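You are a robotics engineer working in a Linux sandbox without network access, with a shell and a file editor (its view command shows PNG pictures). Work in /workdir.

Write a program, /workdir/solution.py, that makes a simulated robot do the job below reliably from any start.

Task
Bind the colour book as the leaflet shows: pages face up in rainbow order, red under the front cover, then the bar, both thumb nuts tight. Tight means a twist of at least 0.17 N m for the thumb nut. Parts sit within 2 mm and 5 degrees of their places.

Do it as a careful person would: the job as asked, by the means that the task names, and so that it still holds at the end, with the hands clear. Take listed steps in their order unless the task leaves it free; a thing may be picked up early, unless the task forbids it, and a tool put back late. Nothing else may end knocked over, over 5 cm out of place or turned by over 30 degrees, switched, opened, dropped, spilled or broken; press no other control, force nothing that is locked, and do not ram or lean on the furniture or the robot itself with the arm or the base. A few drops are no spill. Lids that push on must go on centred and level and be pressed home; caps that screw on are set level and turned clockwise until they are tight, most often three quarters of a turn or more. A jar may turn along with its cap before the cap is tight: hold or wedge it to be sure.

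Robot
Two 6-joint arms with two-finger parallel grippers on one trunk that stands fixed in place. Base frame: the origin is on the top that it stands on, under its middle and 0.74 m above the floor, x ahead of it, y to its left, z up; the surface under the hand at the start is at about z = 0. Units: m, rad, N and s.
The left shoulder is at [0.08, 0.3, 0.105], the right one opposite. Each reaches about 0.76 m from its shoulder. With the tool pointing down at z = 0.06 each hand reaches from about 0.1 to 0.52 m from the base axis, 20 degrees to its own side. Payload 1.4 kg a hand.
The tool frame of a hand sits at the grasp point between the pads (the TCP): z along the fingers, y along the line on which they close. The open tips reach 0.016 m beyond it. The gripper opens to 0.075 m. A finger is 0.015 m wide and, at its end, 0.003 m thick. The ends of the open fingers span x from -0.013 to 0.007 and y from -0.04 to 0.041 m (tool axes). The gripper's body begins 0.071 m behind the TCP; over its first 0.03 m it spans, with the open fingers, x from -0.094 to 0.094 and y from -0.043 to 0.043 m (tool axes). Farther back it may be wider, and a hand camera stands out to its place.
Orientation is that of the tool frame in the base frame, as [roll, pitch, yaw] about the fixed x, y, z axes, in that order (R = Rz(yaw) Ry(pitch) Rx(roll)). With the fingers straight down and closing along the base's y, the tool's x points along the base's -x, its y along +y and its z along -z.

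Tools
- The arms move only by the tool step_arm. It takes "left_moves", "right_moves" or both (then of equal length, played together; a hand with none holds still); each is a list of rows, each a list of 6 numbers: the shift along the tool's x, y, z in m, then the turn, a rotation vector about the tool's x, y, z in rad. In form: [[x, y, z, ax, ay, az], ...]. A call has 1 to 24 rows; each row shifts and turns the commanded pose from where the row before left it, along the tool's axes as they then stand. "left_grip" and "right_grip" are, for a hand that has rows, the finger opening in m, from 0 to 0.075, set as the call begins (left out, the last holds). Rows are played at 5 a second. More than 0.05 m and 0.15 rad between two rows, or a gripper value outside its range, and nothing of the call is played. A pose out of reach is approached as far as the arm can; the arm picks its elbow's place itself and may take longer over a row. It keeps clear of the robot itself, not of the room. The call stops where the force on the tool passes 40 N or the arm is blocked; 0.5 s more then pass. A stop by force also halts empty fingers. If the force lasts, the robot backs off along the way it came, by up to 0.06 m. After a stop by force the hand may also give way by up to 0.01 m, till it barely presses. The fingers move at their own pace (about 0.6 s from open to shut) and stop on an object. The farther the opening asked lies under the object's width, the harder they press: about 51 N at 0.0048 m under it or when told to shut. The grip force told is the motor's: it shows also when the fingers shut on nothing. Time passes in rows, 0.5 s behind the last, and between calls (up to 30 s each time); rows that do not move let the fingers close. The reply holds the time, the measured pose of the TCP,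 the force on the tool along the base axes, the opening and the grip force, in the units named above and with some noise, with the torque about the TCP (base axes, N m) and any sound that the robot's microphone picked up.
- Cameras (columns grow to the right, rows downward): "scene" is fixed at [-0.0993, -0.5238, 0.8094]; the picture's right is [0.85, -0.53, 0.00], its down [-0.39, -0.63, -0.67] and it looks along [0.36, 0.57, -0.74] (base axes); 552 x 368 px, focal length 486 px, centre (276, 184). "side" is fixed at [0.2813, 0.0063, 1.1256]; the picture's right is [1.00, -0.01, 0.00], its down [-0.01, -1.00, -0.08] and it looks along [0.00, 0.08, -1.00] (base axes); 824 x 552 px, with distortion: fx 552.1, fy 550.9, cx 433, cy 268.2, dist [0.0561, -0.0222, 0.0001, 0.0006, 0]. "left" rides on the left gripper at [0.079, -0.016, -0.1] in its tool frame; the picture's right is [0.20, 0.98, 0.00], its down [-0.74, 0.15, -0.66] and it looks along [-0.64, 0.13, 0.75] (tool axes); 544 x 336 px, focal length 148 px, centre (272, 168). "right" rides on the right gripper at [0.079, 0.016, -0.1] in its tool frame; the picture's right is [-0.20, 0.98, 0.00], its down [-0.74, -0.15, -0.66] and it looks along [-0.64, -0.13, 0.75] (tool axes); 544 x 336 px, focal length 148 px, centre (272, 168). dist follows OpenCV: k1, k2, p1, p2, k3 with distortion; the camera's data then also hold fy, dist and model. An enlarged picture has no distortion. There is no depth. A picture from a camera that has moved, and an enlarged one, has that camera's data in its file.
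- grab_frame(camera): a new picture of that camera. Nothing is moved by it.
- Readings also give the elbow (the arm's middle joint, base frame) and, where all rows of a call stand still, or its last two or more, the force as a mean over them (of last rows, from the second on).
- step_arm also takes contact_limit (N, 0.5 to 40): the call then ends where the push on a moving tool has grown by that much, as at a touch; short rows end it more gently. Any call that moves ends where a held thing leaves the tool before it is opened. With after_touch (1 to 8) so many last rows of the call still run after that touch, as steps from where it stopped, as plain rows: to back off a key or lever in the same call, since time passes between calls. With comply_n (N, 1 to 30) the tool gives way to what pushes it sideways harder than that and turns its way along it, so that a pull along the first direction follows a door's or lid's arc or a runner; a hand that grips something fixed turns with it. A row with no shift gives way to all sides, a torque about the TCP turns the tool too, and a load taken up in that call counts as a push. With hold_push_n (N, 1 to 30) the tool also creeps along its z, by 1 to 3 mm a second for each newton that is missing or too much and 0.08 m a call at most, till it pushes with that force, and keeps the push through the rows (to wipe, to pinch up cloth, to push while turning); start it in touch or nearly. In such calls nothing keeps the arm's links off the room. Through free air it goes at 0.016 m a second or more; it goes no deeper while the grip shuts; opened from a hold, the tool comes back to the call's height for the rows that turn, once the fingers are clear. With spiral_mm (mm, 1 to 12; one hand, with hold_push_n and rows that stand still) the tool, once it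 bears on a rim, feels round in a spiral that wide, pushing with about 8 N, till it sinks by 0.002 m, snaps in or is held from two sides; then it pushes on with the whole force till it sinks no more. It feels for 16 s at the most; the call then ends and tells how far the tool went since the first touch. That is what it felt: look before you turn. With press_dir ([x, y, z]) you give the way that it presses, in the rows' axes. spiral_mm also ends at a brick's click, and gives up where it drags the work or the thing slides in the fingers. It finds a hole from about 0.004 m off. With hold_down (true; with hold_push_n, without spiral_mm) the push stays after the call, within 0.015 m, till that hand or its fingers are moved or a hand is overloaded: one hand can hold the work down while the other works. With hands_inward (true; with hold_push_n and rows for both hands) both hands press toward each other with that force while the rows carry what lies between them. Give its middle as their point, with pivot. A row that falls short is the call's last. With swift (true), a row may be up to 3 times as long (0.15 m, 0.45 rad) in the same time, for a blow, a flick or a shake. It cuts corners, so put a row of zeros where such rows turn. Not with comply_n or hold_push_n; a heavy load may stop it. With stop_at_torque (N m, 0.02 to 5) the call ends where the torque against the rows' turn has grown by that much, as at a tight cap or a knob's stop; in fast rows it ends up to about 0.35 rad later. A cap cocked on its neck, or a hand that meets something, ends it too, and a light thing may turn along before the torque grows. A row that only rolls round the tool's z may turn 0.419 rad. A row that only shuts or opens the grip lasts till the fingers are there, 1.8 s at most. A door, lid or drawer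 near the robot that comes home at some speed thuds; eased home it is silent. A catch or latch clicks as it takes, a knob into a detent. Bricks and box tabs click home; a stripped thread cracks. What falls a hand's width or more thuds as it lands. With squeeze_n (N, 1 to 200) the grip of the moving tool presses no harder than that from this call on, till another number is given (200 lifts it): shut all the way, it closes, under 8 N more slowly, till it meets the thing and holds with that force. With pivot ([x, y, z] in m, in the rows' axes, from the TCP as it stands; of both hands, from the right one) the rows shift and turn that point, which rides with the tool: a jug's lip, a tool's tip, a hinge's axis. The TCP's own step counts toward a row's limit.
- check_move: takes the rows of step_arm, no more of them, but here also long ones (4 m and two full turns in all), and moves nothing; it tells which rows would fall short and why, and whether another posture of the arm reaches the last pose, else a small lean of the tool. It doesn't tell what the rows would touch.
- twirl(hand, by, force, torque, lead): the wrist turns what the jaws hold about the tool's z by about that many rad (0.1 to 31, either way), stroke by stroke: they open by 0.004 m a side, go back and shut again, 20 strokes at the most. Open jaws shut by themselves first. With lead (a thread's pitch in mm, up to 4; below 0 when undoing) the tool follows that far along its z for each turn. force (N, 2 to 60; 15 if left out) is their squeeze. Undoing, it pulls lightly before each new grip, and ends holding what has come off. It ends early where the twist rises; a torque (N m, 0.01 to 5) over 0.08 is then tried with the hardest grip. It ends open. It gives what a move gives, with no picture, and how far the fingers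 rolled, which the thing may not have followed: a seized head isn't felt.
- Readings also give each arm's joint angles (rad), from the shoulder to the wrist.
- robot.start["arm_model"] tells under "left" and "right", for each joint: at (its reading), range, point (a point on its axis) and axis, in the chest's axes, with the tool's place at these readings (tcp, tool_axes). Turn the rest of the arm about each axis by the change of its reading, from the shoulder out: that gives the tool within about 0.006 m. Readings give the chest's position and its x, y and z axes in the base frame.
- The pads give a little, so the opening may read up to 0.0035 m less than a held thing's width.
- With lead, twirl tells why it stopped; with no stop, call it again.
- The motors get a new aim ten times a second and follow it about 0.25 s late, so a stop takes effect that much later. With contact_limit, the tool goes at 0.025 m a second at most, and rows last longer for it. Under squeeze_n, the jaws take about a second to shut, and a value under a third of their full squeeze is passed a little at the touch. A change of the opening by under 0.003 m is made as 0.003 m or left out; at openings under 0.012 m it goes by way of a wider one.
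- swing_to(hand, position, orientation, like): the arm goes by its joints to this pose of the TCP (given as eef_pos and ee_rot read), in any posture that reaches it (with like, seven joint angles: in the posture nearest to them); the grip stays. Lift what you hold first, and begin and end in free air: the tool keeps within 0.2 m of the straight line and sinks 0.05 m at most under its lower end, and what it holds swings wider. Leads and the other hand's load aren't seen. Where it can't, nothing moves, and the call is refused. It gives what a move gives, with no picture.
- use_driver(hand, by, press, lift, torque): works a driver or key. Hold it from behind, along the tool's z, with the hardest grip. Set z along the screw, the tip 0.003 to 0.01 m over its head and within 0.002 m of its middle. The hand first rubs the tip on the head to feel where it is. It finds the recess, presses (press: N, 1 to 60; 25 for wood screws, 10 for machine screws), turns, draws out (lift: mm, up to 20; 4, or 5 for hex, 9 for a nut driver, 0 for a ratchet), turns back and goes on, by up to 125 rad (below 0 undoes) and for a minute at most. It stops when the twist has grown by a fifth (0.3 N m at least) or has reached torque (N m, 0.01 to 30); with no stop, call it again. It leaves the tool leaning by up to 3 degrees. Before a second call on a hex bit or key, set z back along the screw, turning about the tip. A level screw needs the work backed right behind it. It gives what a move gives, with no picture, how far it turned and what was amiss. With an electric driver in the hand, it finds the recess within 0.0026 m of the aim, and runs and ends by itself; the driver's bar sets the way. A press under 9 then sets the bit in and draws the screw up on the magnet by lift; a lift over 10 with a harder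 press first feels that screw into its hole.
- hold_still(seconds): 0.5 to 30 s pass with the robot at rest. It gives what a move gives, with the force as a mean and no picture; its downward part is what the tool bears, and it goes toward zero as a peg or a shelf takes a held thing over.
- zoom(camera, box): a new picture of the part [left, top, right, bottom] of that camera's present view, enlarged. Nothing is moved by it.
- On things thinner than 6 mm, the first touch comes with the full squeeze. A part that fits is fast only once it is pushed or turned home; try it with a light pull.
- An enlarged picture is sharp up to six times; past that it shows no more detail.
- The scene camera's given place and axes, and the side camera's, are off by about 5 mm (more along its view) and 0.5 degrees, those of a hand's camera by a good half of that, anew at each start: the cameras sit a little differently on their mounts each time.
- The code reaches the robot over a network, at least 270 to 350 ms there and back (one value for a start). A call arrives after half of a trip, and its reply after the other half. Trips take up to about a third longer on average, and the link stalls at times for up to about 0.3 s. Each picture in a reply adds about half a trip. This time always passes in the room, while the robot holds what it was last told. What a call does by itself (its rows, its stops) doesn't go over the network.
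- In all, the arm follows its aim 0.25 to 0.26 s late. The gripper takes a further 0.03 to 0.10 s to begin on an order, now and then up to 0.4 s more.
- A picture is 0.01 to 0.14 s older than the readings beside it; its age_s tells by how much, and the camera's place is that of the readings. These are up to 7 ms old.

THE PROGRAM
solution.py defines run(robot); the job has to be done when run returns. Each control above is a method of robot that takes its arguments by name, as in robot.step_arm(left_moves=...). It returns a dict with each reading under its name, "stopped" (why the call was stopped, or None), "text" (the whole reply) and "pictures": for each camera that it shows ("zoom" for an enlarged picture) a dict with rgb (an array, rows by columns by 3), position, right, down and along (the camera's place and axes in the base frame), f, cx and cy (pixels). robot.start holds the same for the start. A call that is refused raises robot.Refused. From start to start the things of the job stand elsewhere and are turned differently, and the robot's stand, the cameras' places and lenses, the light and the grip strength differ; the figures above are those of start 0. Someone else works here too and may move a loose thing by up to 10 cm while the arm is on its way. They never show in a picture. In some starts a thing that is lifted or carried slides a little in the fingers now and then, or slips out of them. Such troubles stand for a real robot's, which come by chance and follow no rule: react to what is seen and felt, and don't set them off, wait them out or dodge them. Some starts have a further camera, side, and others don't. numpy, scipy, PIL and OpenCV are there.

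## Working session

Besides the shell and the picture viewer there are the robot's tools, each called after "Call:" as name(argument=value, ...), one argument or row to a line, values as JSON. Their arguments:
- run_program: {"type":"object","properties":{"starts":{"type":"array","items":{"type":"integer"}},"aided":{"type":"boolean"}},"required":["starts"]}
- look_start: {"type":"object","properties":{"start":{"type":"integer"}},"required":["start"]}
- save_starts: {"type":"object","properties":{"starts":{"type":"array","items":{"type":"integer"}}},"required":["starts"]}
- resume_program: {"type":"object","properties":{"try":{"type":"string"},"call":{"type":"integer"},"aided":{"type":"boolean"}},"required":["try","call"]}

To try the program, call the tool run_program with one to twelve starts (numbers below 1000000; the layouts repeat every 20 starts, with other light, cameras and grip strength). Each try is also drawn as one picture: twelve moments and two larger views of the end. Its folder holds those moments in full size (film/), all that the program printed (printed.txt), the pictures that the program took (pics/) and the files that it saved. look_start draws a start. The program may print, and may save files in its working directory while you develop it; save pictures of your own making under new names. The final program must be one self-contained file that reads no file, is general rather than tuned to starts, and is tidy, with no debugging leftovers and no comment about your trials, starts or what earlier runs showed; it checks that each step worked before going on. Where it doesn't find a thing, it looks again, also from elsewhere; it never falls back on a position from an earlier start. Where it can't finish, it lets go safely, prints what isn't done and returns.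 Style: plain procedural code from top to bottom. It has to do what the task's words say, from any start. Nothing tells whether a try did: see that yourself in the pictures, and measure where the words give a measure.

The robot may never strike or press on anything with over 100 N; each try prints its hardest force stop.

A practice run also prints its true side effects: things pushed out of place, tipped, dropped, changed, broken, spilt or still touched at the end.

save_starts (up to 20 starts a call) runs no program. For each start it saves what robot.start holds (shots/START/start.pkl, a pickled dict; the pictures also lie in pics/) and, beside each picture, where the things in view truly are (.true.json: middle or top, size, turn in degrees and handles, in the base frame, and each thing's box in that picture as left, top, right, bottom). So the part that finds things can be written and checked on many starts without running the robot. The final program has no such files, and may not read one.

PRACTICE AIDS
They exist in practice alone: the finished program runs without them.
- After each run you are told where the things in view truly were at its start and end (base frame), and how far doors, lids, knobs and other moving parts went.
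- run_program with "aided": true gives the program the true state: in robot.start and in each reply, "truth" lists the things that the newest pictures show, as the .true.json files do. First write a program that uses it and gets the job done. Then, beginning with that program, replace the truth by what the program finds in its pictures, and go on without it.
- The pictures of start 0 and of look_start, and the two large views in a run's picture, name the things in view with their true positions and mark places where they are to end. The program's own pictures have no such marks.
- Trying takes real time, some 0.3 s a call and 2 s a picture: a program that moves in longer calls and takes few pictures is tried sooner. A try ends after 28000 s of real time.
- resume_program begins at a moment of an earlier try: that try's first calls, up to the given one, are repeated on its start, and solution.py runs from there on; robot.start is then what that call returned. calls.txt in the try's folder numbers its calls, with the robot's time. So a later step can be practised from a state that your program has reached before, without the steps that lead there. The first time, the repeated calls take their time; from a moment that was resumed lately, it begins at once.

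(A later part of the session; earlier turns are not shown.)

```bash
cd /workdir; cat dev/const.py dev/geo.py dev/arm.py
```

```text
"""Binds the colour book: threads the pages, the front cover and the bar on the posts, and tightens both nuts.

Each hand's camera finds the parts by their outlines, and the same sightings calibrate the arms.
Units are m, rad, N and s. Poses are 4 x 4 matrices in the base frame.
"""
from itertools import product

import cv2
import numpy as np
from scipy.optimize import linear_sum_assignment
from scipy.spatial.transform import Rotation

inv = np.linalg.inv
norm = np.linalg.norm
MM = 0.001
DEG = np.pi / 180

# The kit. The layers are listed from the back cover up, as the leaflet shows them.
LAYERS = ['pink page', 'purple page', 'blue page', 'green page', 'yellow page', 'orange page', 'red page',
          'front cover', 'bar']
NUTS = ['first nut', 'second nut']
HUE_AND_SATURATION = {'pink page': (-14, 0.44), 'purple page': (-79, 0.58), 'blue page': (-143, 0.65),
                      'green page': (104, 0.7), 'yellow page': (44, 0.75), 'orange page': (26, 0.8),
                      'red page': (7, 0.85), 'front cover': (40, 0.2)}
SIZE = {'page': (0.150, 0.054, 0.003), 'front cover': (0.150, 0.054, 0.004), 'back cover': (0.150, 0.054, 0.005),
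        'bar': (0.150, 0.018, 0.008), 'nut': (0.0253, 0.0253, 0.012)}
LAID_OUT_ON = {'page': 0.014, 'front cover': 0.014, 'back cover': 0.0, 'bar': 0.006, 'nut': 0.006}
HOLE_X, HOLE_Y, HOLE_RADIUS, BORE_RADIUS = 0.048, 0.018, 0.0035, 0.0033
NUT_FLATS, NUT_WHEEL, BOSS_RADIUS, LEAD_IN, PITCH = 14, 0.0091, 0.007, 0.0043, 0.001
POST_RADIUS, POST_LENGTH, THREAD_LENGTH, TIP_RADIUS, CHAMFER = 0.00295, 0.043, 0.011, 0.002, 0.0015

# The robot. A finger's outline is given from its inner face, in tool axes.
JOINTS = [0, 1, 3, 4, 5, 6]
FRICTION = np.array([[-5, -21, -19, -18, -16, -16], [5, 17, 14, 16, 16, 15]]) / 1000
STIFFNESS = np.array([80, 80, 80, 10, 10, 10])
FRICTION_MARGIN, LEAST_CREEP = np.array([2, 2, 2, 4, 4, 4]) / 1000, 0.0018
ERROR_MEAN = np.r_[np.zeros(6), -0.003, -0.001, 0, -0.001, -0.002, -0.0015, np.zeros(12)]
ERROR_SPREAD = np.r_[[0.025] * 5, 0.05, 0.002, 0.001, 0.0005, 0.001, 0.002, 0.001, [6 * MM] * 3, 0.01, 0.025, 0.025,
                     [0.5 * MM] * 3, [0.006] * 3]
FINGER = MM * np.array([[6.1, 25.1, -55.3], [5.8, 7.7, -13.3], [5.7, 2.9, 13.6], [6.0, 0.5, 15.7],
                        [-6.4, 0.0, 13.4], [-60.6, 2.4, -48.0], [-60.6, 2.4, -66.0], [12.0, 27.0, -68.0]])
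FINGER_EDGES = [(12, 0.3, 0.95), (14, 0.0, 1.0), (1, 0.5, 0.5), (3, 0.2, 0.8), (14, 0.02, 0.6)]
PALM = np.array([[x, y, z] for x, z in ((-0.08, -0.06), (0.02, -0.073), (0.02, -0.12), (-0.08, -0.12))
                 for y in (-0.06, 0.06)])
BODY = np.array([[x, y, z] for x in np.linspace(-0.094, 0.094, 7) for y in (-0.043, 0, 0.043) for z in (-0.071, -0.13)])
FINGERTIP, WRIST_FRICTION = 0.0157, 0.11
OPEN, TRAVEL_HEIGHT, FREE_AHEAD, EASY_REACH, FULL_REACH, MOST_LEAN = 0.075, 0.08, 0.32, 0.378, 0.5, 40 * DEG

# How each kind is handled: how far below its top the fingertips go, the squeeze, and where it waits beside the posts.
GRIP_DEPTH = {'page': 0.0055, 'front cover': 0.0065, 'bar': 0.0062, 'nut': 0.008}
SQUEEZE = {'page': 35, 'front cover': 35, 'bar': 35, 'nut': 50}
ASIDE = {'page': 0.0155, 'front cover': 0.0155, 'bar': 0.045}
HOVER = 0.035

# How far over the posts' tips, and over the steps under their threads, a part is lined up before it is lowered.
OVER_TIPS, OVER_STEPS = 0.0022, {'page': 0.0037, 'front cover': 0.0037, 'bar': 0.0022}

# A hand presses on a nut while it turns it, so that the book stays put until the twist tells that the nut is seated.
# From there the stack gives for at least some angle. Then the twist rises by so much for each radian of the hand.
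PRESS, SEATED, TIGHT, GIVE, WIND_UP = 11, 0.05, 0.3, 130 * DEG, 4.5

# How far out the book stands for that at most, and where on it the holding fingertips are.
WORKING_X, HOLD_X, HOLD_Z = 0.29, 0.063, 0.002

# Places to look from, for the left arm: distance from its shoulder, bearing and the tool's heading in degrees.
VIEWPOINTS = [(0.27, 0, 0), (0.30, 35, 10), (0.18, 5, 35), (0.21, -35, -50), (0.32, -35, 0), (0.33, -42, -85),
              (0.30, -62, -55), (0.17, -45, -30), (0.34, -10, 40), (0.34, 15, -40), (0.21, 55, 55), (0.35, 45, 90)]
SURVEYED = 6

# Pictures. Spreads tell how far a guessed pose may be off, as shifts and turns.
OPPONENT = np.array([[0.2, 0.7, 0.4], [0.2, -0.7, 0.4], [0.2, 0, -0.8]], np.float32)
FAINT_EDGE, EDGE_NOISE = 2.5, 0.8
ROUGH = np.array([6 * MM, 6 * MM, 7 * MM, 0.05, 0.05, 0.06])
WIDE = ROUGH * [2, 2, 1, 1, 1, 3]
NEAR = np.array([3 * MM, 3 * MM, 2 * MM, 0.03, 0.03, 0.03])
LEVEL = np.array([1, 1, 0.4, 0.15, 0.15, 1])
HALF_TURN = np.diag([-1.0, -1.0, 1.0, 1.0])


# ---------------------------------------------------------------- poses

def turn(vector):
    return cv2.Rodrigues(np.asarray(vector, float))[0]


def turn_of(R):
    return Rotation.from_matrix(R).as_rotvec()


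def pose(R=np.eye(3), p=(0, 0, 0)):
    T = np.eye(4)
    T[:3, :3], T[:3, 3] = R, p
    return T


def shift(x=0.0, y=0.0, z=0.0):
    return pose(p=(x, y, z))


def level(p, yaw):
    return pose(turn([0, 0, yaw]), p)


def tilted(angle):
    return pose(turn([0, angle, 0]))


def turned_about(T, centre, angle):
    return level(centre, angle) @ shift(*-centre) @ T


def yaw_of(T):
    return np.arctan2(T[1, 0], T[0, 0])


def tilt_of(T):
    return np.arccos(np.clip(T[2, 2], -1, 1))


def wrap(angle):
    return (angle + np.pi) % (2 * np.pi) - np.pi


def apply(T, X):
    return np.asarray(X) @ T[:3, :3].T + T[:3, 3]


def gap(A, B):
    """The shift and turn, in base axes, that lead from pose B to pose A."""
    return np.r_[A[:3, 3] - B[:3, 3], turn_of(A[:3, :3] @ B[:3, :3].T)]


def moved(T, d):
    return pose(turn(d[3:]) @ T[:3, :3], T[:3, 3] + d[:3])


def distance(A, B):
    return norm((A - B)[:2, 3])


def levelled(T):
    return level(T[:3, 3], yaw_of(T))


# ---------------------------------------------------------------- the arms
# An arm's errors are its joints' offsets, their play, a shift and turn of its base, and one of its camera.
# 'way' tells for each joint which way it last moved, since both play and friction depend on that.

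def make_arm(robot, hand):
    start = robot.start
    model, chest = start['arm_model'][hand], np.array(start['chest position'])
    axes = np.array(model['axis'])[JOINTS]
    U, _, V = np.linalg.svd(np.array(model['tool_axes']).T)
    arm = dict(robot=robot, hand=hand, side=1 if hand == 'left' else -1, zero=np.array(model['at'])[JOINTS],
               axes=axes / norm(axes, axis=1)[:, None], points=np.array(model['point'])[JOINTS] + chest,
               limits=np.array(model['range'])[JOINTS].T, tip=pose(U @ V, model['tcp'] + chest),
               errors=ERROR_MEAN.copy(), way=np.zeros(6), lag=FRICTION.copy(), sightings=[], marks=[], load=None,
               twists=[WRIST_FRICTION])
    take_reading(arm, start)
    lose_aim(arm)
    arm['given mount'] = arm['mount'] = inv(arm['read']) @ camera_of(start['pictures'][hand])
    return arm


def forward(arm, q):
    """The tool's pose at these joint angles, and its Jacobian."""
    T, axes, points = np.eye(4), [], []
    for axis, point, angle in zip(arm['axes'], arm['points'], q - arm['zero']):
        axes.append(T[:3, :3] @ axis)
        points.append(apply(T, point))
        R = turn(axis * angle)
        T = T @ pose(R, point - R @ point)
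    T = T @ arm['tip']
    return T, np.c_[np.cross(axes, T[:3, 3] - points), axes].T


def inverse(arm, T, q):
    """The joint angles near q for a pose, or None."""
    for _ in range(25):
        here, J = forward(arm, q)
        miss = gap(T, here)
        if np.abs(miss).max() < 1e-6:
            return q
        step = np.linalg.solve(J.T @ J + 1e-6 * np.eye(6), J.T @ miss)
        q = q + step * min(1, 0.4 / np.abs(step).max())
    return None


def tool_of(arm, q=None, way=0):
    """Where the tool truly is, now or at other joint readings."""
    q, way = (arm['q'], arm['way']) if q is None else (q, way)
    offset, play, base, _ = arm['errors'].reshape(4, 6)
    return moved(np.eye(4), base) @ forward(arm, q + offset + play * way)[0]


def slack(arm, q):
    return -1.0 if q is None else min((q - arm['limits'][0]).min(), (arm['limits'][1] - q).min())


def joints_for(arm, T, near=None):
    """The joint readings, play aside, that truly bring the tool to a pose; None if it is out of reach."""
    if near is None:
        near, bearing = arm['zero'].copy(), bearing_of(arm, T)
        near[[0, 5]] = np.array([bearing, wrap(yaw_of(T @ HALF_TURN) - bearing)]) * np.sign(arm['axes'][[0, 5], 2])
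    offset, _, base, _ = arm['errors'].reshape(4, 6)
    q = inverse(arm, inv(moved(np.eye(4), base)) @ T, near + offset)
    return None if q is None or slack(arm, q - offset) < 0.03 else q - offset


def bearing_of(arm, T):
    x, y, _ = T[:3, 3] - arm['points'][0]
    return np.arctan2(y, x)


def reach_to(arm, point):
    """How far out a point lies from the nearer shoulder."""
    return norm(point[:2] - arm['points'][0, :2] * [[1, 1], [1, -1]], axis=1).min()


def room_at(arm, *poses):
    """How far the joints stay from their stops at some poses and at travel height over them."""
    return min(slack(arm, joints_for(arm, P)) for T in poses for P in (T, raised(T)))


def raised(T):
    return shift(z=max(0, TRAVEL_HEIGHT - T[2, 3])) @ T


def pointing_down(lean=0.0):
    """The tool's axes over a level part, its fingers leaning along the part's length."""
    return pose(np.diag([-1.0, 1.0, -1.0]) @ turn([0, -lean, 0]))


def take_reading(arm, reply):
    hand = arm['hand']
    arm['read'] = pose(Rotation.from_euler('xyz', reply[hand + '_ee_rot']).as_matrix(), reply[hand + '_eef_pos'])
    rough = np.array(reply[hand + '_joint angles'])[JOINTS]
    fine = inverse(arm, arm['read'], rough)
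    arm['q'], arm['width'] = rough if fine is None else fine, reply[hand + '_width']
    arm['twist'], arm['reply'] = reply[hand + '_ft_torque'][2], reply


def lose_aim(arm):
    """After a stop the robot's own aim is known only roughly, until it is set anew."""
    arm['aim'], arm['aims'], arm['aim known'] = arm['read'], arm['q'], False


def set_aim(arm):
    rotation = Rotation.from_matrix(arm['read'][:3, :3]).as_euler('xyz')
    arm['aim'], arm['aims'] = arm['read'], arm['q']
    try:
        take_reading(arm, arm['robot'].swing_to(hand=arm['hand'], position=arm['aim'][:3, 3].tolist(),
                                                orientation=rotation.tolist()))
        arm['aim known'] = True
    except arm['robot'].Refused:
        pass


def command(arm, aims, rest=1, **options):
    """Leads the arm's aim through these joint angles. Tells whether it got through without a stop.

    The robot ignores very small changes of its aim. So the last aim is left and taken up again, within the elbow's
    friction, where that moves nothing.
    """
    rows = []
    if aims and rest:
        aims = aims + [aims[-1] - np.eye(6)[2] * np.copysign(0.01, arm['way'][2]), aims[-1]]
    for q in aims:
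        start, d = arm['aim'], gap(forward(arm, q)[0], arm['aim'])
        n = int(max(norm(d[:3]) / 0.048, norm(d[3:]) / 0.145)) + 1
        for i in range(1, n + 1):
            row = gap(inv(arm['aim']) @ moved(start, d * i / n), np.eye(4)).round(4)
            arm['aim'], arm['aims'] = arm['aim'] @ moved(np.eye(4), row), q
            rows.append(row.tolist())
    rows += [[0.0] * 6] * rest
    for i in range(0, len(rows), 24):
        reply = arm['robot'].step_arm(**{arm['hand'] + '_moves': rows[i:i + 24]}, **options)
        take_reading(arm, reply)
        if reply['stopped']:
            take_reading(arm['other'], reply)
            lose_aim(arm['other'])
            lose_aim(arm)
            return False
    return True


def lead(arm, way):
    """How far friction holds each joint behind its aim when it moves one way or the other."""
    return arm['lag'].mean(0) + way * (arm['lag'][1] - arm['lag'][0]) / 2


def follow(arm, path, learn=True, push=0.0, **options):
    """Goes along joint angles, aiming ahead of each by as much as friction and play hold that joint back.

    With a push, it aims farther by as much as the joints give when the tool presses down with that force.
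    """
    play, way, gone, aims = arm['errors'][6:12], arm['way'], np.zeros(6), []
    anchor = arm['q'] + play * way
    for q in path:
        moving = np.abs(q - anchor) > 0.002
        now = np.where(moving, np.sign(q - anchor), way)
        gone = gone * (now == way) + moving * np.abs(q - anchor)
        way, anchor = now, np.where(moving, q, anchor)
        aims.append(q - play * way + lead(arm, way * (gone > 0)) - push * forward(arm, q)[1][2] / STIFFNESS)
    arm['way'] = way
    through = command(arm, aims, **options)
    if learn and through and arm['aim known']:
        joints = np.flatnonzero(gone > 0.015)
        sides = (way > 0).astype(int)[joints]
        arm['lag'][sides, joints] += 0.3 * (aims[-1] - arm['q'] - lead(arm, way))[joints].clip(-0.008, 0.008)
    return through


def straight(arm, q, T, step):
    """The joint angles on a straight line from q to a true pose, as far as the arm reaches."""
    path, here = [q], tool_of(arm, q)
    d = gap(T, here)
    n = max(2, int(max(norm(d[:3]) / step, norm(d[3:]) / 0.13)) + 1)
    for i in range(1, n + 1):
        q = joints_for(arm, moved(here, d * i / n), path[-1])
        path.append(path[-1] if q is None else q)
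    return path[1:]


def move(arm, *poses, step=0.02, **options):
    path = [arm['q'] + arm['errors'][6:12] * arm['way']]
    for T in poses:
        path += straight(arm, path[-1], T, step)
    return follow(arm, path[1:], **options)


def rise(arm):
    """Draws the tool up to travel height. There the aim is set anew, since it drifts off its record during work."""
    here = tool_of(arm)
    low = here[2, 3] < TRAVEL_HEIGHT - 0.012
    if low and not move(arm, raised(here), learn=False):
        return False
    if low or not arm['aim known']:
        set_aim(arm)
    return True


def travel(arm, T, *further, **options):
    """Takes the tool over everything on the table to a pose, then on in straight lines. Tells whether it arrived."""
    goal = joints_for(arm, raised(T))
    if goal is None or not rise(arm):
        return False
    start, heights = arm['q'], (tool_of(arm)[2, 3], raised(T)[2, 3])
    n = max(2, int(max(np.abs(goal - start).max() / 0.11, abs(goal - start)[[0, 5]].sum() / 0.18)) + 1)
    path, farthest = [], max(tool_of(arm)[0, 3], T[0, 3], FREE_AHEAD)
    for share in np.arange(1, n + 1) / n:
        q = start + share * (goal - start)
        on_way = tool_of(arm, q)
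        on_way[[0, 2], 3] = min(on_way[0, 3], farthest), np.interp(share, (0, 1), heights)
        even = joints_for(arm, on_way, q)
        path.append(q if even is None else even)
    for pose_after in ((T,) if T[2, 3] < TRAVEL_HEIGHT else ()) + further:
        path += straight(arm, path[-1], pose_after, 0.015)
    arrived = follow(arm, path, **options) and norm(gap(tool_of(arm), tool_of(arm, path[-1]))[:3]) < 0.02
    if not arrived:
        lose_aim(arm)
    return arrived


def edge_of_friction(arm, way):
    """An aim at which the joints are just short of moving some way, and those with no way are at rest."""
    return arm['q'] + lead(arm, way) - way * FRICTION_MARGIN


def lower_shoulder(arm, depth, pushes=1):
    """Lowers the tool by the shoulder alone, the other joints staying stuck. Pushes on a little if it falls short."""
    shoulder, lever = np.eye(6)[1], -forward(arm, arm['q'])[1][2, 1]
    start, goal = arm['q'] + lead(arm, shoulder), arm['q'][1] + depth / lever
    arm['way'] = np.where(shoulder, 1.0, arm['way'])
    through = command(arm, [start + shoulder * depth / lever * share for share in (0, 0.35, 0.7, 1)])
    for _ in range(pushes):
        short = goal - arm['q'][1]
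        if through and short * lever > 1.2 * MM:
            through = command(arm, [arm['aims'] + shoulder * min(short, 0.01)])
    return through


def grip(arm, width, rest=3, **options):
    return command(arm, [], rest, **{arm['hand'] + '_grip': float(width)}, **options)


def viewpoint(arm, reach, bearing, heading):
    bearing, heading = arm['side'] * bearing * DEG, arm['side'] * heading * DEG
    x, y = arm['points'][0, :2] + reach * np.array([np.cos(bearing), np.sin(bearing)])
    return level([x, y, 0.12], heading) @ pointing_down(0.1)


def park(arm):
    """Takes the arm out of the way. Its aim is set anew before it next travels."""
    home = viewpoint(arm, 0.26, 25, 25)
    if norm(gap(tool_of(arm), home)[:3]) > 0.03:
        travel(arm, home, rest=0)
    lose_aim(arm)


def make_way(arms, arm):
    for other in arms:
        if other is not arm:
            park(other)


# ---------------------------------------------------------------- the hands' cameras

def mount_of(arm):
    return moved(np.eye(4), arm['errors'][18:]) @ arm['mount']


def camera_at(arm):
    return (tool_of(arm) @ mount_of(arm))[:3, 3]


def look(arm, points=None, border=10):
    """A picture from the hand: the whole view, or enlarged round some points."""
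    robot, hand = arm['robot'], arm['hand']
    if points is None:
        picture = robot.grab_frame(camera=hand)['pictures'][hand]
    else:
        whole = robot.start['pictures'][hand]
        size = np.array(whole['rgb'].shape[1::-1])
        lens = dict(camera=tool_of(arm) @ mount_of(arm), f=whole['f'], centre=[whole['cx'], whole['cy']])
        uv = project(lens, points).clip(0, size)
        share = np.clip(((np.ptp(uv, axis=0) + 2 * border) / size).max(), 1 / 6, 1)
        corner = np.clip((uv.min(0) + uv.max(0) - share * size) / 2, 0, size * (1 - share))
        box = np.r_[corner, corner + share * size].round().astype(int).tolist()
        picture = robot.zoom(camera=hand, box=box)['pictures']['zoom']
    q = inverse(arm, camera_of(picture) @ inv(arm['given mount']), arm['q'])
    arm['q'] = arm['q'] if q is None else q
    tool = tool_of(arm)
    return dict(make_view(picture, tool @ mount_of(arm), tool, arm['width']), q=arm['q'], way=arm['way'])


def past_load(arm, view):
    """A view less what the part in the hand hides."""
    load = arm['load']
    return view if load is None else without(view, [solid_of(load['kind'], view['tool'] @ load['pose'])], 2)


def finger_edges(width, eye):
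    edges = []
    for corners in finger_outline(width):
        inner_seen = (eye[1] - corners[3, 1]) * corners[3, 1] < 0
        for i, (n, a, b) in enumerate(FINGER_EDGES[:5 if inner_seen else 3]):
            d = corners[i + 1] - corners[i]
            edges += [np.r_[corners[i] + t * d, d / norm(d), 0] for t in np.linspace(a, b, n)]
    return np.array(edges)


def calibrate_mount(arm):
    """Finds from the fingers' outline where the camera sits on the hand."""
    view = look(arm, apply(tool_of(arm), [[0, -0.075, -0.02], [0, 0.075, -0.02], [0, 0, 0.02], [-0.03, 0, -0.02]]), 6)
    view['clear'][2:-2, 2:-2] = 1
    tool, spread = view['tool'], [3 * MM] * 3 + [0] * 3
    edges = finger_edges(arm['width'], eye_in(view, tool))
    fit = refine(view, edges, search(view, edges, tool, spread), tool, spread)
    if support(fit, 0) < 0.75:
        return False
    arm['mount'] = inv(fit['pose']) @ tool @ arm['mount']
    return True


def carried(a, b):
    """Turns a shift and turn at point a into the same motion at point b."""
    A = np.eye(6)
    A[:3, 3:] = np.cross(np.eye(3), b - a).T
    return A


def calibrate(arm, rounds=5):
    """Finds the arm's errors that make all sightings of level, resting parts agree."""
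    n = 24 + 3 * len(arm['marks'])
    for _ in range(rounds):
        stiffness = np.r_[ERROR_SPREAD ** -2, np.ones(n - 24)]
        H, b = np.diag(stiffness), -stiffness * np.r_[arm['errors'] - ERROR_MEAN, np.zeros(n - 24)]
        offset = arm['errors'][:6]
        for sighting in arm['sightings']:
            q, way, k = sighting['q'], sighting['way'], sighting['mark']
            tool, J, mark = tool_of(arm, q, way), forward(arm, q + offset)[1], arm['marks'][k]['pose']
            A = np.zeros((6, n))
            A[:, :24] = np.c_[J, J * way, carried(np.zeros(3), tool[:3, 3]), np.kron(np.eye(2), tool[:3, :3])]
            tie = 1 / ((4 * MM) ** 2 * len(arm['sightings']))
            H += tie * A[:3].T @ A[:3]
            b -= tie * A[:3].T @ (tool - forward(arm, q)[0])[:3, 3]
            A = carried(tool[:3, 3], mark[:3, 3]) @ A
            A[[0, 1, 5], 24 + 3 * k + np.arange(3)] = -1
            miss = gap(tool @ mount_of(arm) @ sighting['seen'], mark)
            W = sighting['weight'] / (1 + miss @ sighting['weight'] @ miss / 20)
            H += A.T @ W @ A
            b -= A.T @ W @ miss
        step = np.linalg.solve(H, b)
        arm['errors'] = arm['errors'] + step[:24]
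        for mark, (x, y, yaw) in zip(arm['marks'], step[24:].reshape(-1, 3)):
            mark['pose'] = moved(mark['pose'], np.array([x, y, 0, 0, 0, yaw]))


def note_sighting(arm, fit):
    """Keeps a sighting of a part that lies where it was laid out, as a mark for the calibration."""
    kind, T, view = fit['kind'], fit['pose'], fit['view']
    same = [k for k, mark in enumerate(arm['marks']) if mark['kind'] == kind and distance(mark['pose'], T) < 0.022]
    if not same:
        height = LAID_OUT_ON[kind] + SIZE[kind][2]
        arm['marks'].append(dict(kind=kind, pose=level([*T[:2, 3], height], yaw_of(T)), colours=[]))
    k = same[0] if same else len(arm['marks']) - 1
    arm['marks'][k]['colours'].append(fit['colour'])
    if abs(wrap(yaw_of(T) - yaw_of(arm['marks'][k]['pose']))) > np.pi / 2:
        T = T @ HALF_TURN
    floor = np.diag([0.3 * MM, 0.3 * MM, 0.4 * MM, 0.004, 0.004, 1e3 if kind == 'nut' else 0.001]) ** 2
    arm['sightings'].append(dict(q=view['q'], way=view['way'], mark=k, seen=inv(view['camera']) @ T,
                                 weight=inv(inv(fit['information'] + np.eye(6)) + floor)))
```

```bash
cd /workdir; cat dev/hand.py
```

```text
# ---------------------------------------------------------------- taking and putting down

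def lowest_finger(T, width):
    return apply(T, np.vstack(finger_outline(width)))[:, 2].min()


def grasp_on(kind, lean=0.0):
    """The tool's pose on the middle of a part, in its frame."""
    tool = pointing_down(lean)
    return shift(z=-GRIP_DEPTH[kind] - lowest_finger(tool, 0)) @ tool


def choose_grasp(arm, kind, part, goal, most_lean):
    """A pose of the tool on a part, in its frame, that the arm reaches both where it is and at its goal; or None."""
    for lean in np.arange(0, most_lean + 1, 5) * DEG:
        grasps = [way_round @ grasp_on(kind, lean) for way_round in symmetries(kind if kind == 'nut' else 'bar')]
        for room, i in sorted((-room_at(arm, part @ grasp), i) for i, grasp in enumerate(grasps)):
            if -room > 0.1 and any(room_at(arm, goal @ end @ grasps[i]) > 0.1 for end in symmetries(kind)):
                return grasps[i]
    return None


def turn_to_suit(arm, goal):
    """Takes a symmetric load to be turned so that the arm has the most room at a goal."""
    load = arm['load']
    load['pose'] = max((load['pose'] @ end for end in symmetries(load['kind'])),
                       key=lambda held: room_at(arm, goal @ inv(held)))


def holding(arm):
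    """Whether the load is still between the fingers."""
    if arm['load'] is not None and abs(arm['width'] - SIZE[arm['load']['kind']][1] + MM) > 0.004:
        arm['load'] = None
    return arm['load'] is not None


def load_of(arm):
    return tool_of(arm) @ arm['load']['pose']


def check_load(arm, more=np.zeros((0, 3))):
    """Measures how the load sits in the hand. Gives the view, or None if the load is gone or can't be made out.

    The bar is too narrow for its roll to show, so it is taken to lie square between the pads.
    """
    if not holding(arm):
        return None
    load, narrow = arm['load'], arm['load']['kind'] == 'bar'
    view = look(arm, np.vstack([solid_of(load['kind'], load_of(arm)), more]))
    in_hand = dict(view, camera=inv(view['tool']) @ view['camera'])
    for spread in NEAR * [[1, 1, 1, 1 + 2 * narrow, 1, 1], [4, 1, 2, 2 + 3 * narrow, 6, 2]]:
        fit = measure(in_hand, load['kind'], load['pose'], spread, turnable=False)
        if sound(fit, 0.4):
            roll = np.arctan(fit['pose'][1, 2] / fit['pose'][2, 2])
            load['pose'] = moved(fit['pose'], np.eye(6)[3] * roll * narrow)
            return view
    return None


def opening_for(arm, kind):
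    return {arm['hand'] + '_grip': min(OPEN, SIZE[kind][1] + 0.025)}


def take(arm, kind, part, tool):
    """With the hand just over a pose, comes down to it and shuts the fingers. Tells whether they hold the part."""
    short, over_table = tool_of(arm)[2, 3] - tool[2, 3], lowest_finger(tool_of(arm), arm['width'])
    if short > 1.2 * MM:
        lower_shoulder(arm, min(short, max(over_table, 2 * MM), 8 * MM), 2 if over_table > 3 * MM else 1)
    grip(arm, 0, 5, squeeze_n=SQUEEZE[kind])
    arm['load'] = dict(kind=kind, pose=inv(tool) @ part)
    return holding(arm)


def pick(arm, world, name, grasp):
    """Looks at a part once more, takes it and lifts it. A part that isn't there is struck from the world."""
    kind = kind_of(name)
    for _ in range(3):
        part = world[name]
        if not travel(arm, shift(z=HOVER) @ part @ grasp, **opening_for(arm, kind)):
            return False
        fit = inspect_fallen(arm, wheel_of(part)) if kind == 'nut' else inspect(arm, kind, part, ROUGH)
        if not (sound(fit) and is_part(fit, world, name, doubt=1.0)):
            strike(world, name, part)
            return False
        world[name] = min((resting(fit['pose']) @ end for end in symmetries(kind)), key=lambda T: norm(gap(T, part)))
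        if tilt_of(world[name]) > tilt_of(part) + 6 * DEG:
            return False
        if norm(gap(world[name], part) * [1, 1, 1, 0.1, 0.1, 0.1 * (kind != 'nut')]) < 0.012:
            break
    else:
        return False
    move(arm, world[name] @ grasp, step=0.012, learn=False)
    if take(arm, kind, world[name], world[name] @ grasp):
        rise(arm)
    if check_load(arm) is None:
        set_back(arm, world[name])
        return False
    return True


def let_go(arm):
    """Opens the fingers and draws them up."""
    width = OPEN if arm['load'] is None else min(OPEN, SIZE[arm['load']['kind']][1] + 0.016)
    arm['load'] = None
    grip(arm, width)
    rise(arm)


def set_back(arm, place):
    """Puts the load down, if there is one, so that neither it nor the fingers go lower than its underside there."""
    if holding(arm):
        turn_to_suit(arm, place)
        tool = place @ inv(arm['load']['pose'])
        floor = place[2, 3] - SIZE[arm['load']['kind']][2]
        travel(arm, shift(z=max(0, floor - lowest_finger(tool, arm['width'])) + 0.5 * MM) @ tool, learn=False)
    let_go(arm)


def clearance(points, T, low, high):
    """How far some points stay outside a rectangle."""
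    xy = apply(inv(levelled(T)), points)[:, :2]
    return np.maximum(np.subtract(low, xy), xy - high).max(1).min(initial=1.0)


def obstacles(world, name):
    """The top faces of all that stands on the table, one part aside: each a pose and a rectangle round it."""
    faces = []
    for T in world['boards']:
        faces.append((level([*T[:2, 3], LAID_OUT_ON['bar']], yaw_of(T)), (-0.165, -0.042), (0.085, 0.042)))
        faces.append((level([*T[:2, 3], LAID_OUT_ON['page']], yaw_of(T)), (-0.075, -0.042), (0.075, 0.042)))
    things = [(kind_of(other), world[other]) for other in LAYERS + NUTS if other in world and other != name]
    book = world.get('book', world['last seen'].get('book'))
    for kind, T in things + ([] if book is None else [('back cover', shift(z=0.05) @ book)]):
        half = np.array(SIZE[kind][:2]) / 2
        faces.append((T, -half, half))
    return faces


def free_spots(world, name):
    """Places for a part on the bare table between the arms, the better ones first."""
    kind = kind_of(name)
    length, width, height = SIZE[kind]
    ground = np.array([[x, y, 0] for x in np.linspace(-length / 2, length / 2, 7) for y in (-width / 2, width / 2)]
                      + [[0, -0.042, 0], [0, 0.042, 0]])
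    hand = np.array([[x, y, 0] for x in (-0.125, -0.06, 0, 0.095) for y in (-0.045, 0, 0.045)])
    taken = obstacles(world, name)
    spots = []
    for x in np.arange(0.15, 0.3, 0.015):
        for y in np.arange(-0.06, 0.14, 0.015):
            for yaw in [0.0] if kind == 'nut' else np.arange(-90, 91, 15) * DEG:
                spot = level([x, y, height], yaw)
                room = min([clearance(apply(spot, ground), *zone) for zone in taken]
                           + [norm(apply(spot, hand)[:, :2], axis=1).min() - 0.05])
                if room > 0.005:
                    spots.append((min(room, 0.025) - 0.01 * abs(yaw) - 0.01 * abs(y - 0.04), spot))
    return [spot for _, spot in sorted(spots, key=lambda entry: -entry[0])]


def put_aside(arm, world):
    """Puts the load down on a free spot, if the arm reaches one with the grasp that it has."""
    kind, held = arm['load']['kind'], arm['load']['pose']
    for spot in free_spots(world, kind)[:150]:
        if any(room_at(arm, spot @ end @ inv(held)) > 0.05 for end in symmetries(kind)):
            set_back(arm, spot)
            break


def relay(arms, world, name, arm, goal):
    """Moves a part to a free spot from which an arm can take it to its goal."""
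    kind = kind_of(name)
    spots = free_spots(world, name)[:150]
    for helper in sorted(arms, key=lambda other: distance(tool_of(other, other['zero']), world[name])):
        if choose_grasp(helper, kind, world[name], world[name], 25) is None:
            continue
        for spot in spots:
            grasp = choose_grasp(helper, kind, world[name], spot, 25)
            if grasp is not None and choose_grasp(arm, kind, spot, goal, 10 * (kind != 'nut')) is not None:
                make_way(arms, helper)
                if pick(helper, world, name, grasp):
                    set_back(helper, spot)
                    world[name] = spot
                return True
    return False


def leaning_hand(arm, world, name, frames, grasp, leans):
    """The first of some leans, at the first of some level frames, for which the hand has room; or None."""
    taken = obstacles(world, name) + [(shift(z=1.0), (-0.03, -0.03), (0.03, 0.03))]
    for lean in leans:
        for frame in frames:
            tool = shift(z=0.0025 * abs(lean) / MOST_LEAN) @ frame @ tilted(lean) @ grasp
            body = apply(tool, BODY)
            free = min(clearance(body[body[:, 2] < T[2, 3] + 0.003], T, low, high) for T, low, high in taken)
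            if free > 0.01 and min(reach_to(arm, point) for point in body) > 0.07 and room_at(arm, tool) > 0.08:
                return lean, tool
    return None


def plan_tipping(arms, world, name):
    """An arm, and its tool's poses for taking up a fallen nut and for putting it down more upright; or None."""
    nut, plans = world[name], []
    tilt, bearing = tilt_of(nut), np.arctan2(nut[1, 2], nut[0, 2])
    headings, leans = np.arange(0, 360, 30) * DEG, np.array([1, 0.5, 0]) * min(tilt, MOST_LEAN)
    here = [level(wheel_of(nut), yaw) for yaw in (headings if tilt > 170 * DEG else [bearing])]
    spots = [level([*spot[:2, 3], 0.012], yaw) for spot in free_spots(world, name)[:40:5] for yaw in headings]
    for arm in arms:
        for way_round in symmetries('bar'):
            grasp = way_round @ shift(z=0.012 - 0.003 * np.sin(tilt)) @ pointing_down()
            put = leaning_hand(arm, world, name, spots, grasp, -leans)
            taking = put and leaning_hand(arm, world, name, here, grasp, leans[leans <= max(0, tilt + put[0] - 0.7)])
            if taking:
                plans.append((max(tilt + put[0] - taking[0], 1.0), taking[0], arm, taking[1], put[1]))
    return min(plans, key=lambda plan: plan[:2])[2:] if plans else None


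def tip_nut(arms, world, name):
    """Tips a fallen nut from its top onto its side, or from its side onto its boss. Tells whether it is in reach."""
    nut, plan = world[name], plan_tipping(arms, world, name)
    if plan is None:
        return False
    arm, start, end = plan
    strike(world, name, nut)
    make_way(arms, arm)
    if travel(arm, shift(z=HOVER) @ start, **opening_for(arm, 'nut')):
        fit = inspect(arm, 'nut', nut, ROUGH)
        if (support(fit, 0, 1) or 0) > 0.6 and wheel_of(fit['pose'])[2] > 0:
            start = shift(*(fit['pose'] - nut)[:3, 3]) @ start
            move(arm, start, step=0.012, learn=False)
            if take(arm, 'nut', fit['pose'], start) and travel(arm, end, learn=False):
                strike(world, name, end)
    let_go(arm)
    return True


def fetch(arms, world, name, arm, goal):
    """Gets a part into an arm's hand, with a grasp that reaches its goal."""
    kind = kind_of(name)
    for _ in range(16):
        if name not in world and not find(arms, world, name):
            return False
        if kind == 'nut' and tilt_of(world[name]) > 10 * DEG:
            if not tip_nut(arms, world, name):
                return False
            continue
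        grasp = choose_grasp(arm, kind, world[name], goal, 10 * (kind != 'nut'))
        if grasp is None:
            if not relay(arms, world, name, arm, goal):
                return False
            continue
        make_way(arms, arm)
        if pick(arm, world, name, grasp):
            return True
    return False


def back_off(arm, world, name, afresh):
    """Draws the hand up after a step that failed. A part that it has lost, or put down to take it afresh, is struck."""
    if holding(arm):
        rise(arm)
    if afresh and holding(arm):
        put_aside(arm, world)
    if not holding(arm):
        strike(world, name, tool_of(arm))
        let_go(arm)


# ---------------------------------------------------------------- threading parts on the posts

def mouths_of(arm):
    """Where the load's holes open on its underside."""
    kind = arm['load']['kind']
    return apply(load_of(arm), holes(kind) - [0, 0, SIZE[kind][2]])


def tool_over(arm, book, height, post=0):
    """The tool's pose that holds the load on the posts' axes, its underside at some height over the back cover."""
    return seat(book, arm['load']['kind'], height, post) @ inv(arm['load']['pose'])


def book_under(arm, book):
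    """The pose of the book as the load on its posts tells it."""
    return level([*mouths_of(arm).mean(0)[:2], book[2, 3]], yaw_of(load_of(arm))) @ shift(y=-HOLE_Y)


def sight_posts(arm, world):
    """Holds the load beside the posts and measures both. A book that isn't there is struck from the world."""
    load = arm['load']
    for _ in range(4):
        held, book = load['pose'].copy(), world['book']
        beside = shift(*-ASIDE[load['kind']] * book[:3, 1]) @ tool_over(arm, book, POST_LENGTH + 0.004)
        travel(arm, shift(*-0.015 * book[:3, 1]) @ shift(z=0.008) @ beside, beside)
        view = check_load(arm, tips_of(book))
        if view is None:
            return False
        if norm(gap(load['pose'], held) * [1, 1, 1, 0.05, 0.05, 0.05]) > 0.002:
            continue
        fit = measure_posts(past_load(arm, view), book, np.array([2.5 * MM, 2.5 * MM, 0.8 * MM, 0.003, 0.003, 0.005]))
        if max(fit['found']) < 0.5:
            strike(world, 'book', book)
            return False
        note_book(world, fit['pose'])
        if distance(world['book'], book) < 0.003:
            return True
    return False


def tip_through_hole(arm, book):
    """The book's pose, corrected by where the nearer post's tip shows through its hole."""
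    near = norm(tips_of(book) - camera_at(arm), axis=1).argmin()
    view = through_hole(look(arm, mouths_of(arm)[[near]]), arm['load']['kind'], load_of(arm), near)
    fit = measure_posts(view, book, np.array([1.5 * MM, 1.5 * MM, 0, 0, 0, 0]), [near])
    return fit['pose'] if fit['found'][near] > 0.7 else book


def tips_in_holes(arm, book):
    """The book's pose by the tips that stand in the load's holes; None if they don't show."""
    kind, tips = arm['load']['kind'], tips_of(book)
    showing = (tips - mouths_of(arm))[:, 2].min() - SIZE[kind][2]
    view = check_load(arm)
    if view is None:
        return None
    spread = np.array([0.8 * MM, 0.8 * MM, 0.2 * MM, 0.002, 0.002, 0.01])
    fit = measure_posts(view, book_under(arm, book), spread, length=showing)
    found = upright(fit['pose'])
    return level([*found[:2, 3], book[2, 3]], yaw_of(found)) if max(fit['found']) > 0.5 else None


def dither(attempt):
    """Shifts on a widening spiral, so that no try repeats the one before."""
    return 0.3 * MM * np.sqrt(attempt) * np.array([np.cos(2.4 * attempt), np.sin(2.4 * attempt), 0])


def align(arm, book, sight, offset, height, posts=(0, 1)):
    """Creeps till the load's holes would meet points at an offset from the posts' tips if the shoulder lowered them.

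    The load stays about some height over those points. Gives the book's pose as last seen, or None.
    """
    wrist, aim, way = slice(3, 4 + len(posts)), arm['q'], np.full(6, np.nan)
    for attempt in range(14):
        book = sight(arm, book)
        if book is None:
            return None
        tool, J, mouths = tool_of(arm), forward(arm, arm['q'])[1], mouths_of(arm)
        rates = np.array([(carried(tool[:3, 3], mouth) @ J)[:3] for mouth in mouths])
        slant = rates[:, :2, 1] / rates[:, 2:, 1]
        to_go = tips_of(book)[list(posts)] + offset - mouths
        miss, spare = to_go[:, :2] - slant * to_go[:, 2:].clip(-2.8 * MM), -to_go[:, 2].max() - height
        if norm(miss, axis=1).max() < (0.3 + 0.025 * attempt) * MM and -1.7 * MM < spare < 2 * MM:
            break
        effect = (rates[:, :2] - slant[..., None] * rates[:, 2:]).reshape(-1, 6)[:, wrist]
        change = np.zeros(6)
        change[wrist] = np.linalg.lstsq(effect, miss.ravel(), rcond=None)[0]
        shifts = np.abs(change[wrist]) * np.abs(effect).max(0)
        change[wrist] *= (shifts >= min(0.2 * MM, shifts.max())) * (spare + height > 0.4 * MM)
        change[1] = spare / -J[2, 1] * (not -MM < spare < 1.3 * MM)
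        aim = np.where(np.sign(change) == way, aim, edge_of_friction(arm, np.sign(change)))
        way = np.sign(change)
        aim = aim + way * np.maximum(np.abs(change), LEAST_CREEP)
        arm['way'] = np.where(way == 0, arm['way'], way)
        if not command(arm, [aim]):
            return None
    return book


def pass_rim(arm, world, book, sight, depth, height, tries):
    """Gets the load's holes past a rim, some depth under the posts' tips. Gives the book's pose, or None."""
    for attempt in range(tries):
        if attempt == 0 or tilt_of(load_of(arm)) > 1.2 * DEG:
            move(arm, tool_over(arm, book, POST_LENGTH - depth + height + 0.5 * MM), step=0.005, learn=depth == 0)
        book = align(arm, book, sight, dither(attempt) - [0, 0, depth], height)
        if book is None:
            return None
        rim = tips_of(book)[0, 2] - depth
        if not lower_shoulder(arm, mouths_of(arm)[:, 2].max() - rim + 0.0045) or check_load(arm) is None:
            return None
        over = mouths_of(arm)[:, 2].max() - rim
        if over < -2.3 * MM:
            return book
        if over > -1.2 * MM:
            cover = SIZE['back cover'][2]
            world['book height'] = np.clip(book[2, 3] + 0.5 * over, cover - 2 * MM, cover + 2 * MM)
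            book = shift(z=world['book height'] - book[2, 3]) @ book
    return None


def draw_near(arm, book):
    """Pulls the book in by the load on its posts, if it stands too far out for the nuts to be turned freely."""
    excess = max(reach_to(arm, tip) for tip in tips_of(book)) - EASY_REACH
    if excess > 0.003:
        move(arm, shift(x=-min(excess + 0.003, 0.012)) @ tool_of(arm), step=0.003, learn=False)


def slide_on(arm, world):
    """Lowers the load over the tips, the steps under the threads and the shanks, till it is just over the stack."""
    book = pass_rim(arm, world, world['book'], tip_through_hole, 0, OVER_TIPS, 2)
    if book is None:
        return False
    book = pass_rim(arm, world, book_under(arm, book), tips_in_holes, THREAD_LENGTH, OVER_STEPS[arm['load']['kind']], 6)
    if book is None:
        return False
    book, floor = book_under(arm, book), stack_height(world)
    overhang = book[2, 3] + floor - lowest_finger(tool_over(arm, book, floor), arm['width'])
    end = floor + max(0, overhang + 0.3 * MM)
    if move(arm, tool_over(arm, book, end), step=0.005, learn=False):
        draw_near(arm, book)
    return check_load(arm) is not None and mouths_of(arm)[:, 2].max() < book[2, 3] + end + 0.004


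def lies_on_stack(arm, world, name, book):
    """Looks whether a part has become the book's top layer, and if so enters it."""
    stacked = dict(world, stack=world['stack'] + [name])
    for back in (0, 0.03):
        if back:
            travel(arm, raised(tool_of(arm)) @ shift(-back, 0, -back))
        fits = inspect_book(arm, stacked, book, NEAR if back == 0 else ROUGH * LEVEL)
        if fits:
            world['stack'].append(name)
            world.pop(name, None)
            note_book(world, fits[1]['pose'])
            return True
    return False


def add_layer(arms, world, name):
    """Threads a part on the posts and checks that it lies flat on the stack."""
    arm, kind = arms[0], kind_of(name)
    for attempt in range(12):
        if 'book' not in world and not find([arm] if holding(arm) else arms, world, 'book'):
            return False
        goal = seat(world['book'], kind, stack_height(world))
        if not holding(arm) and not fetch(arms, world, name, arm, goal):
            return False
        turn_to_suit(arm, goal)
        if sight_posts(arm, world) and slide_on(arm, world):
            note_book(world, book_under(arm, world['book']))
            let_go(arm)
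            strike(world, name, goal)
            if lies_on_stack(arm, world, name, world['book']):
                return True
        else:
            back_off(arm, world, name, afresh=attempt % 3 == 2)
            if holding(arm) and 'book' in world:
                strike(world, 'book', world['book'])
    return False
```

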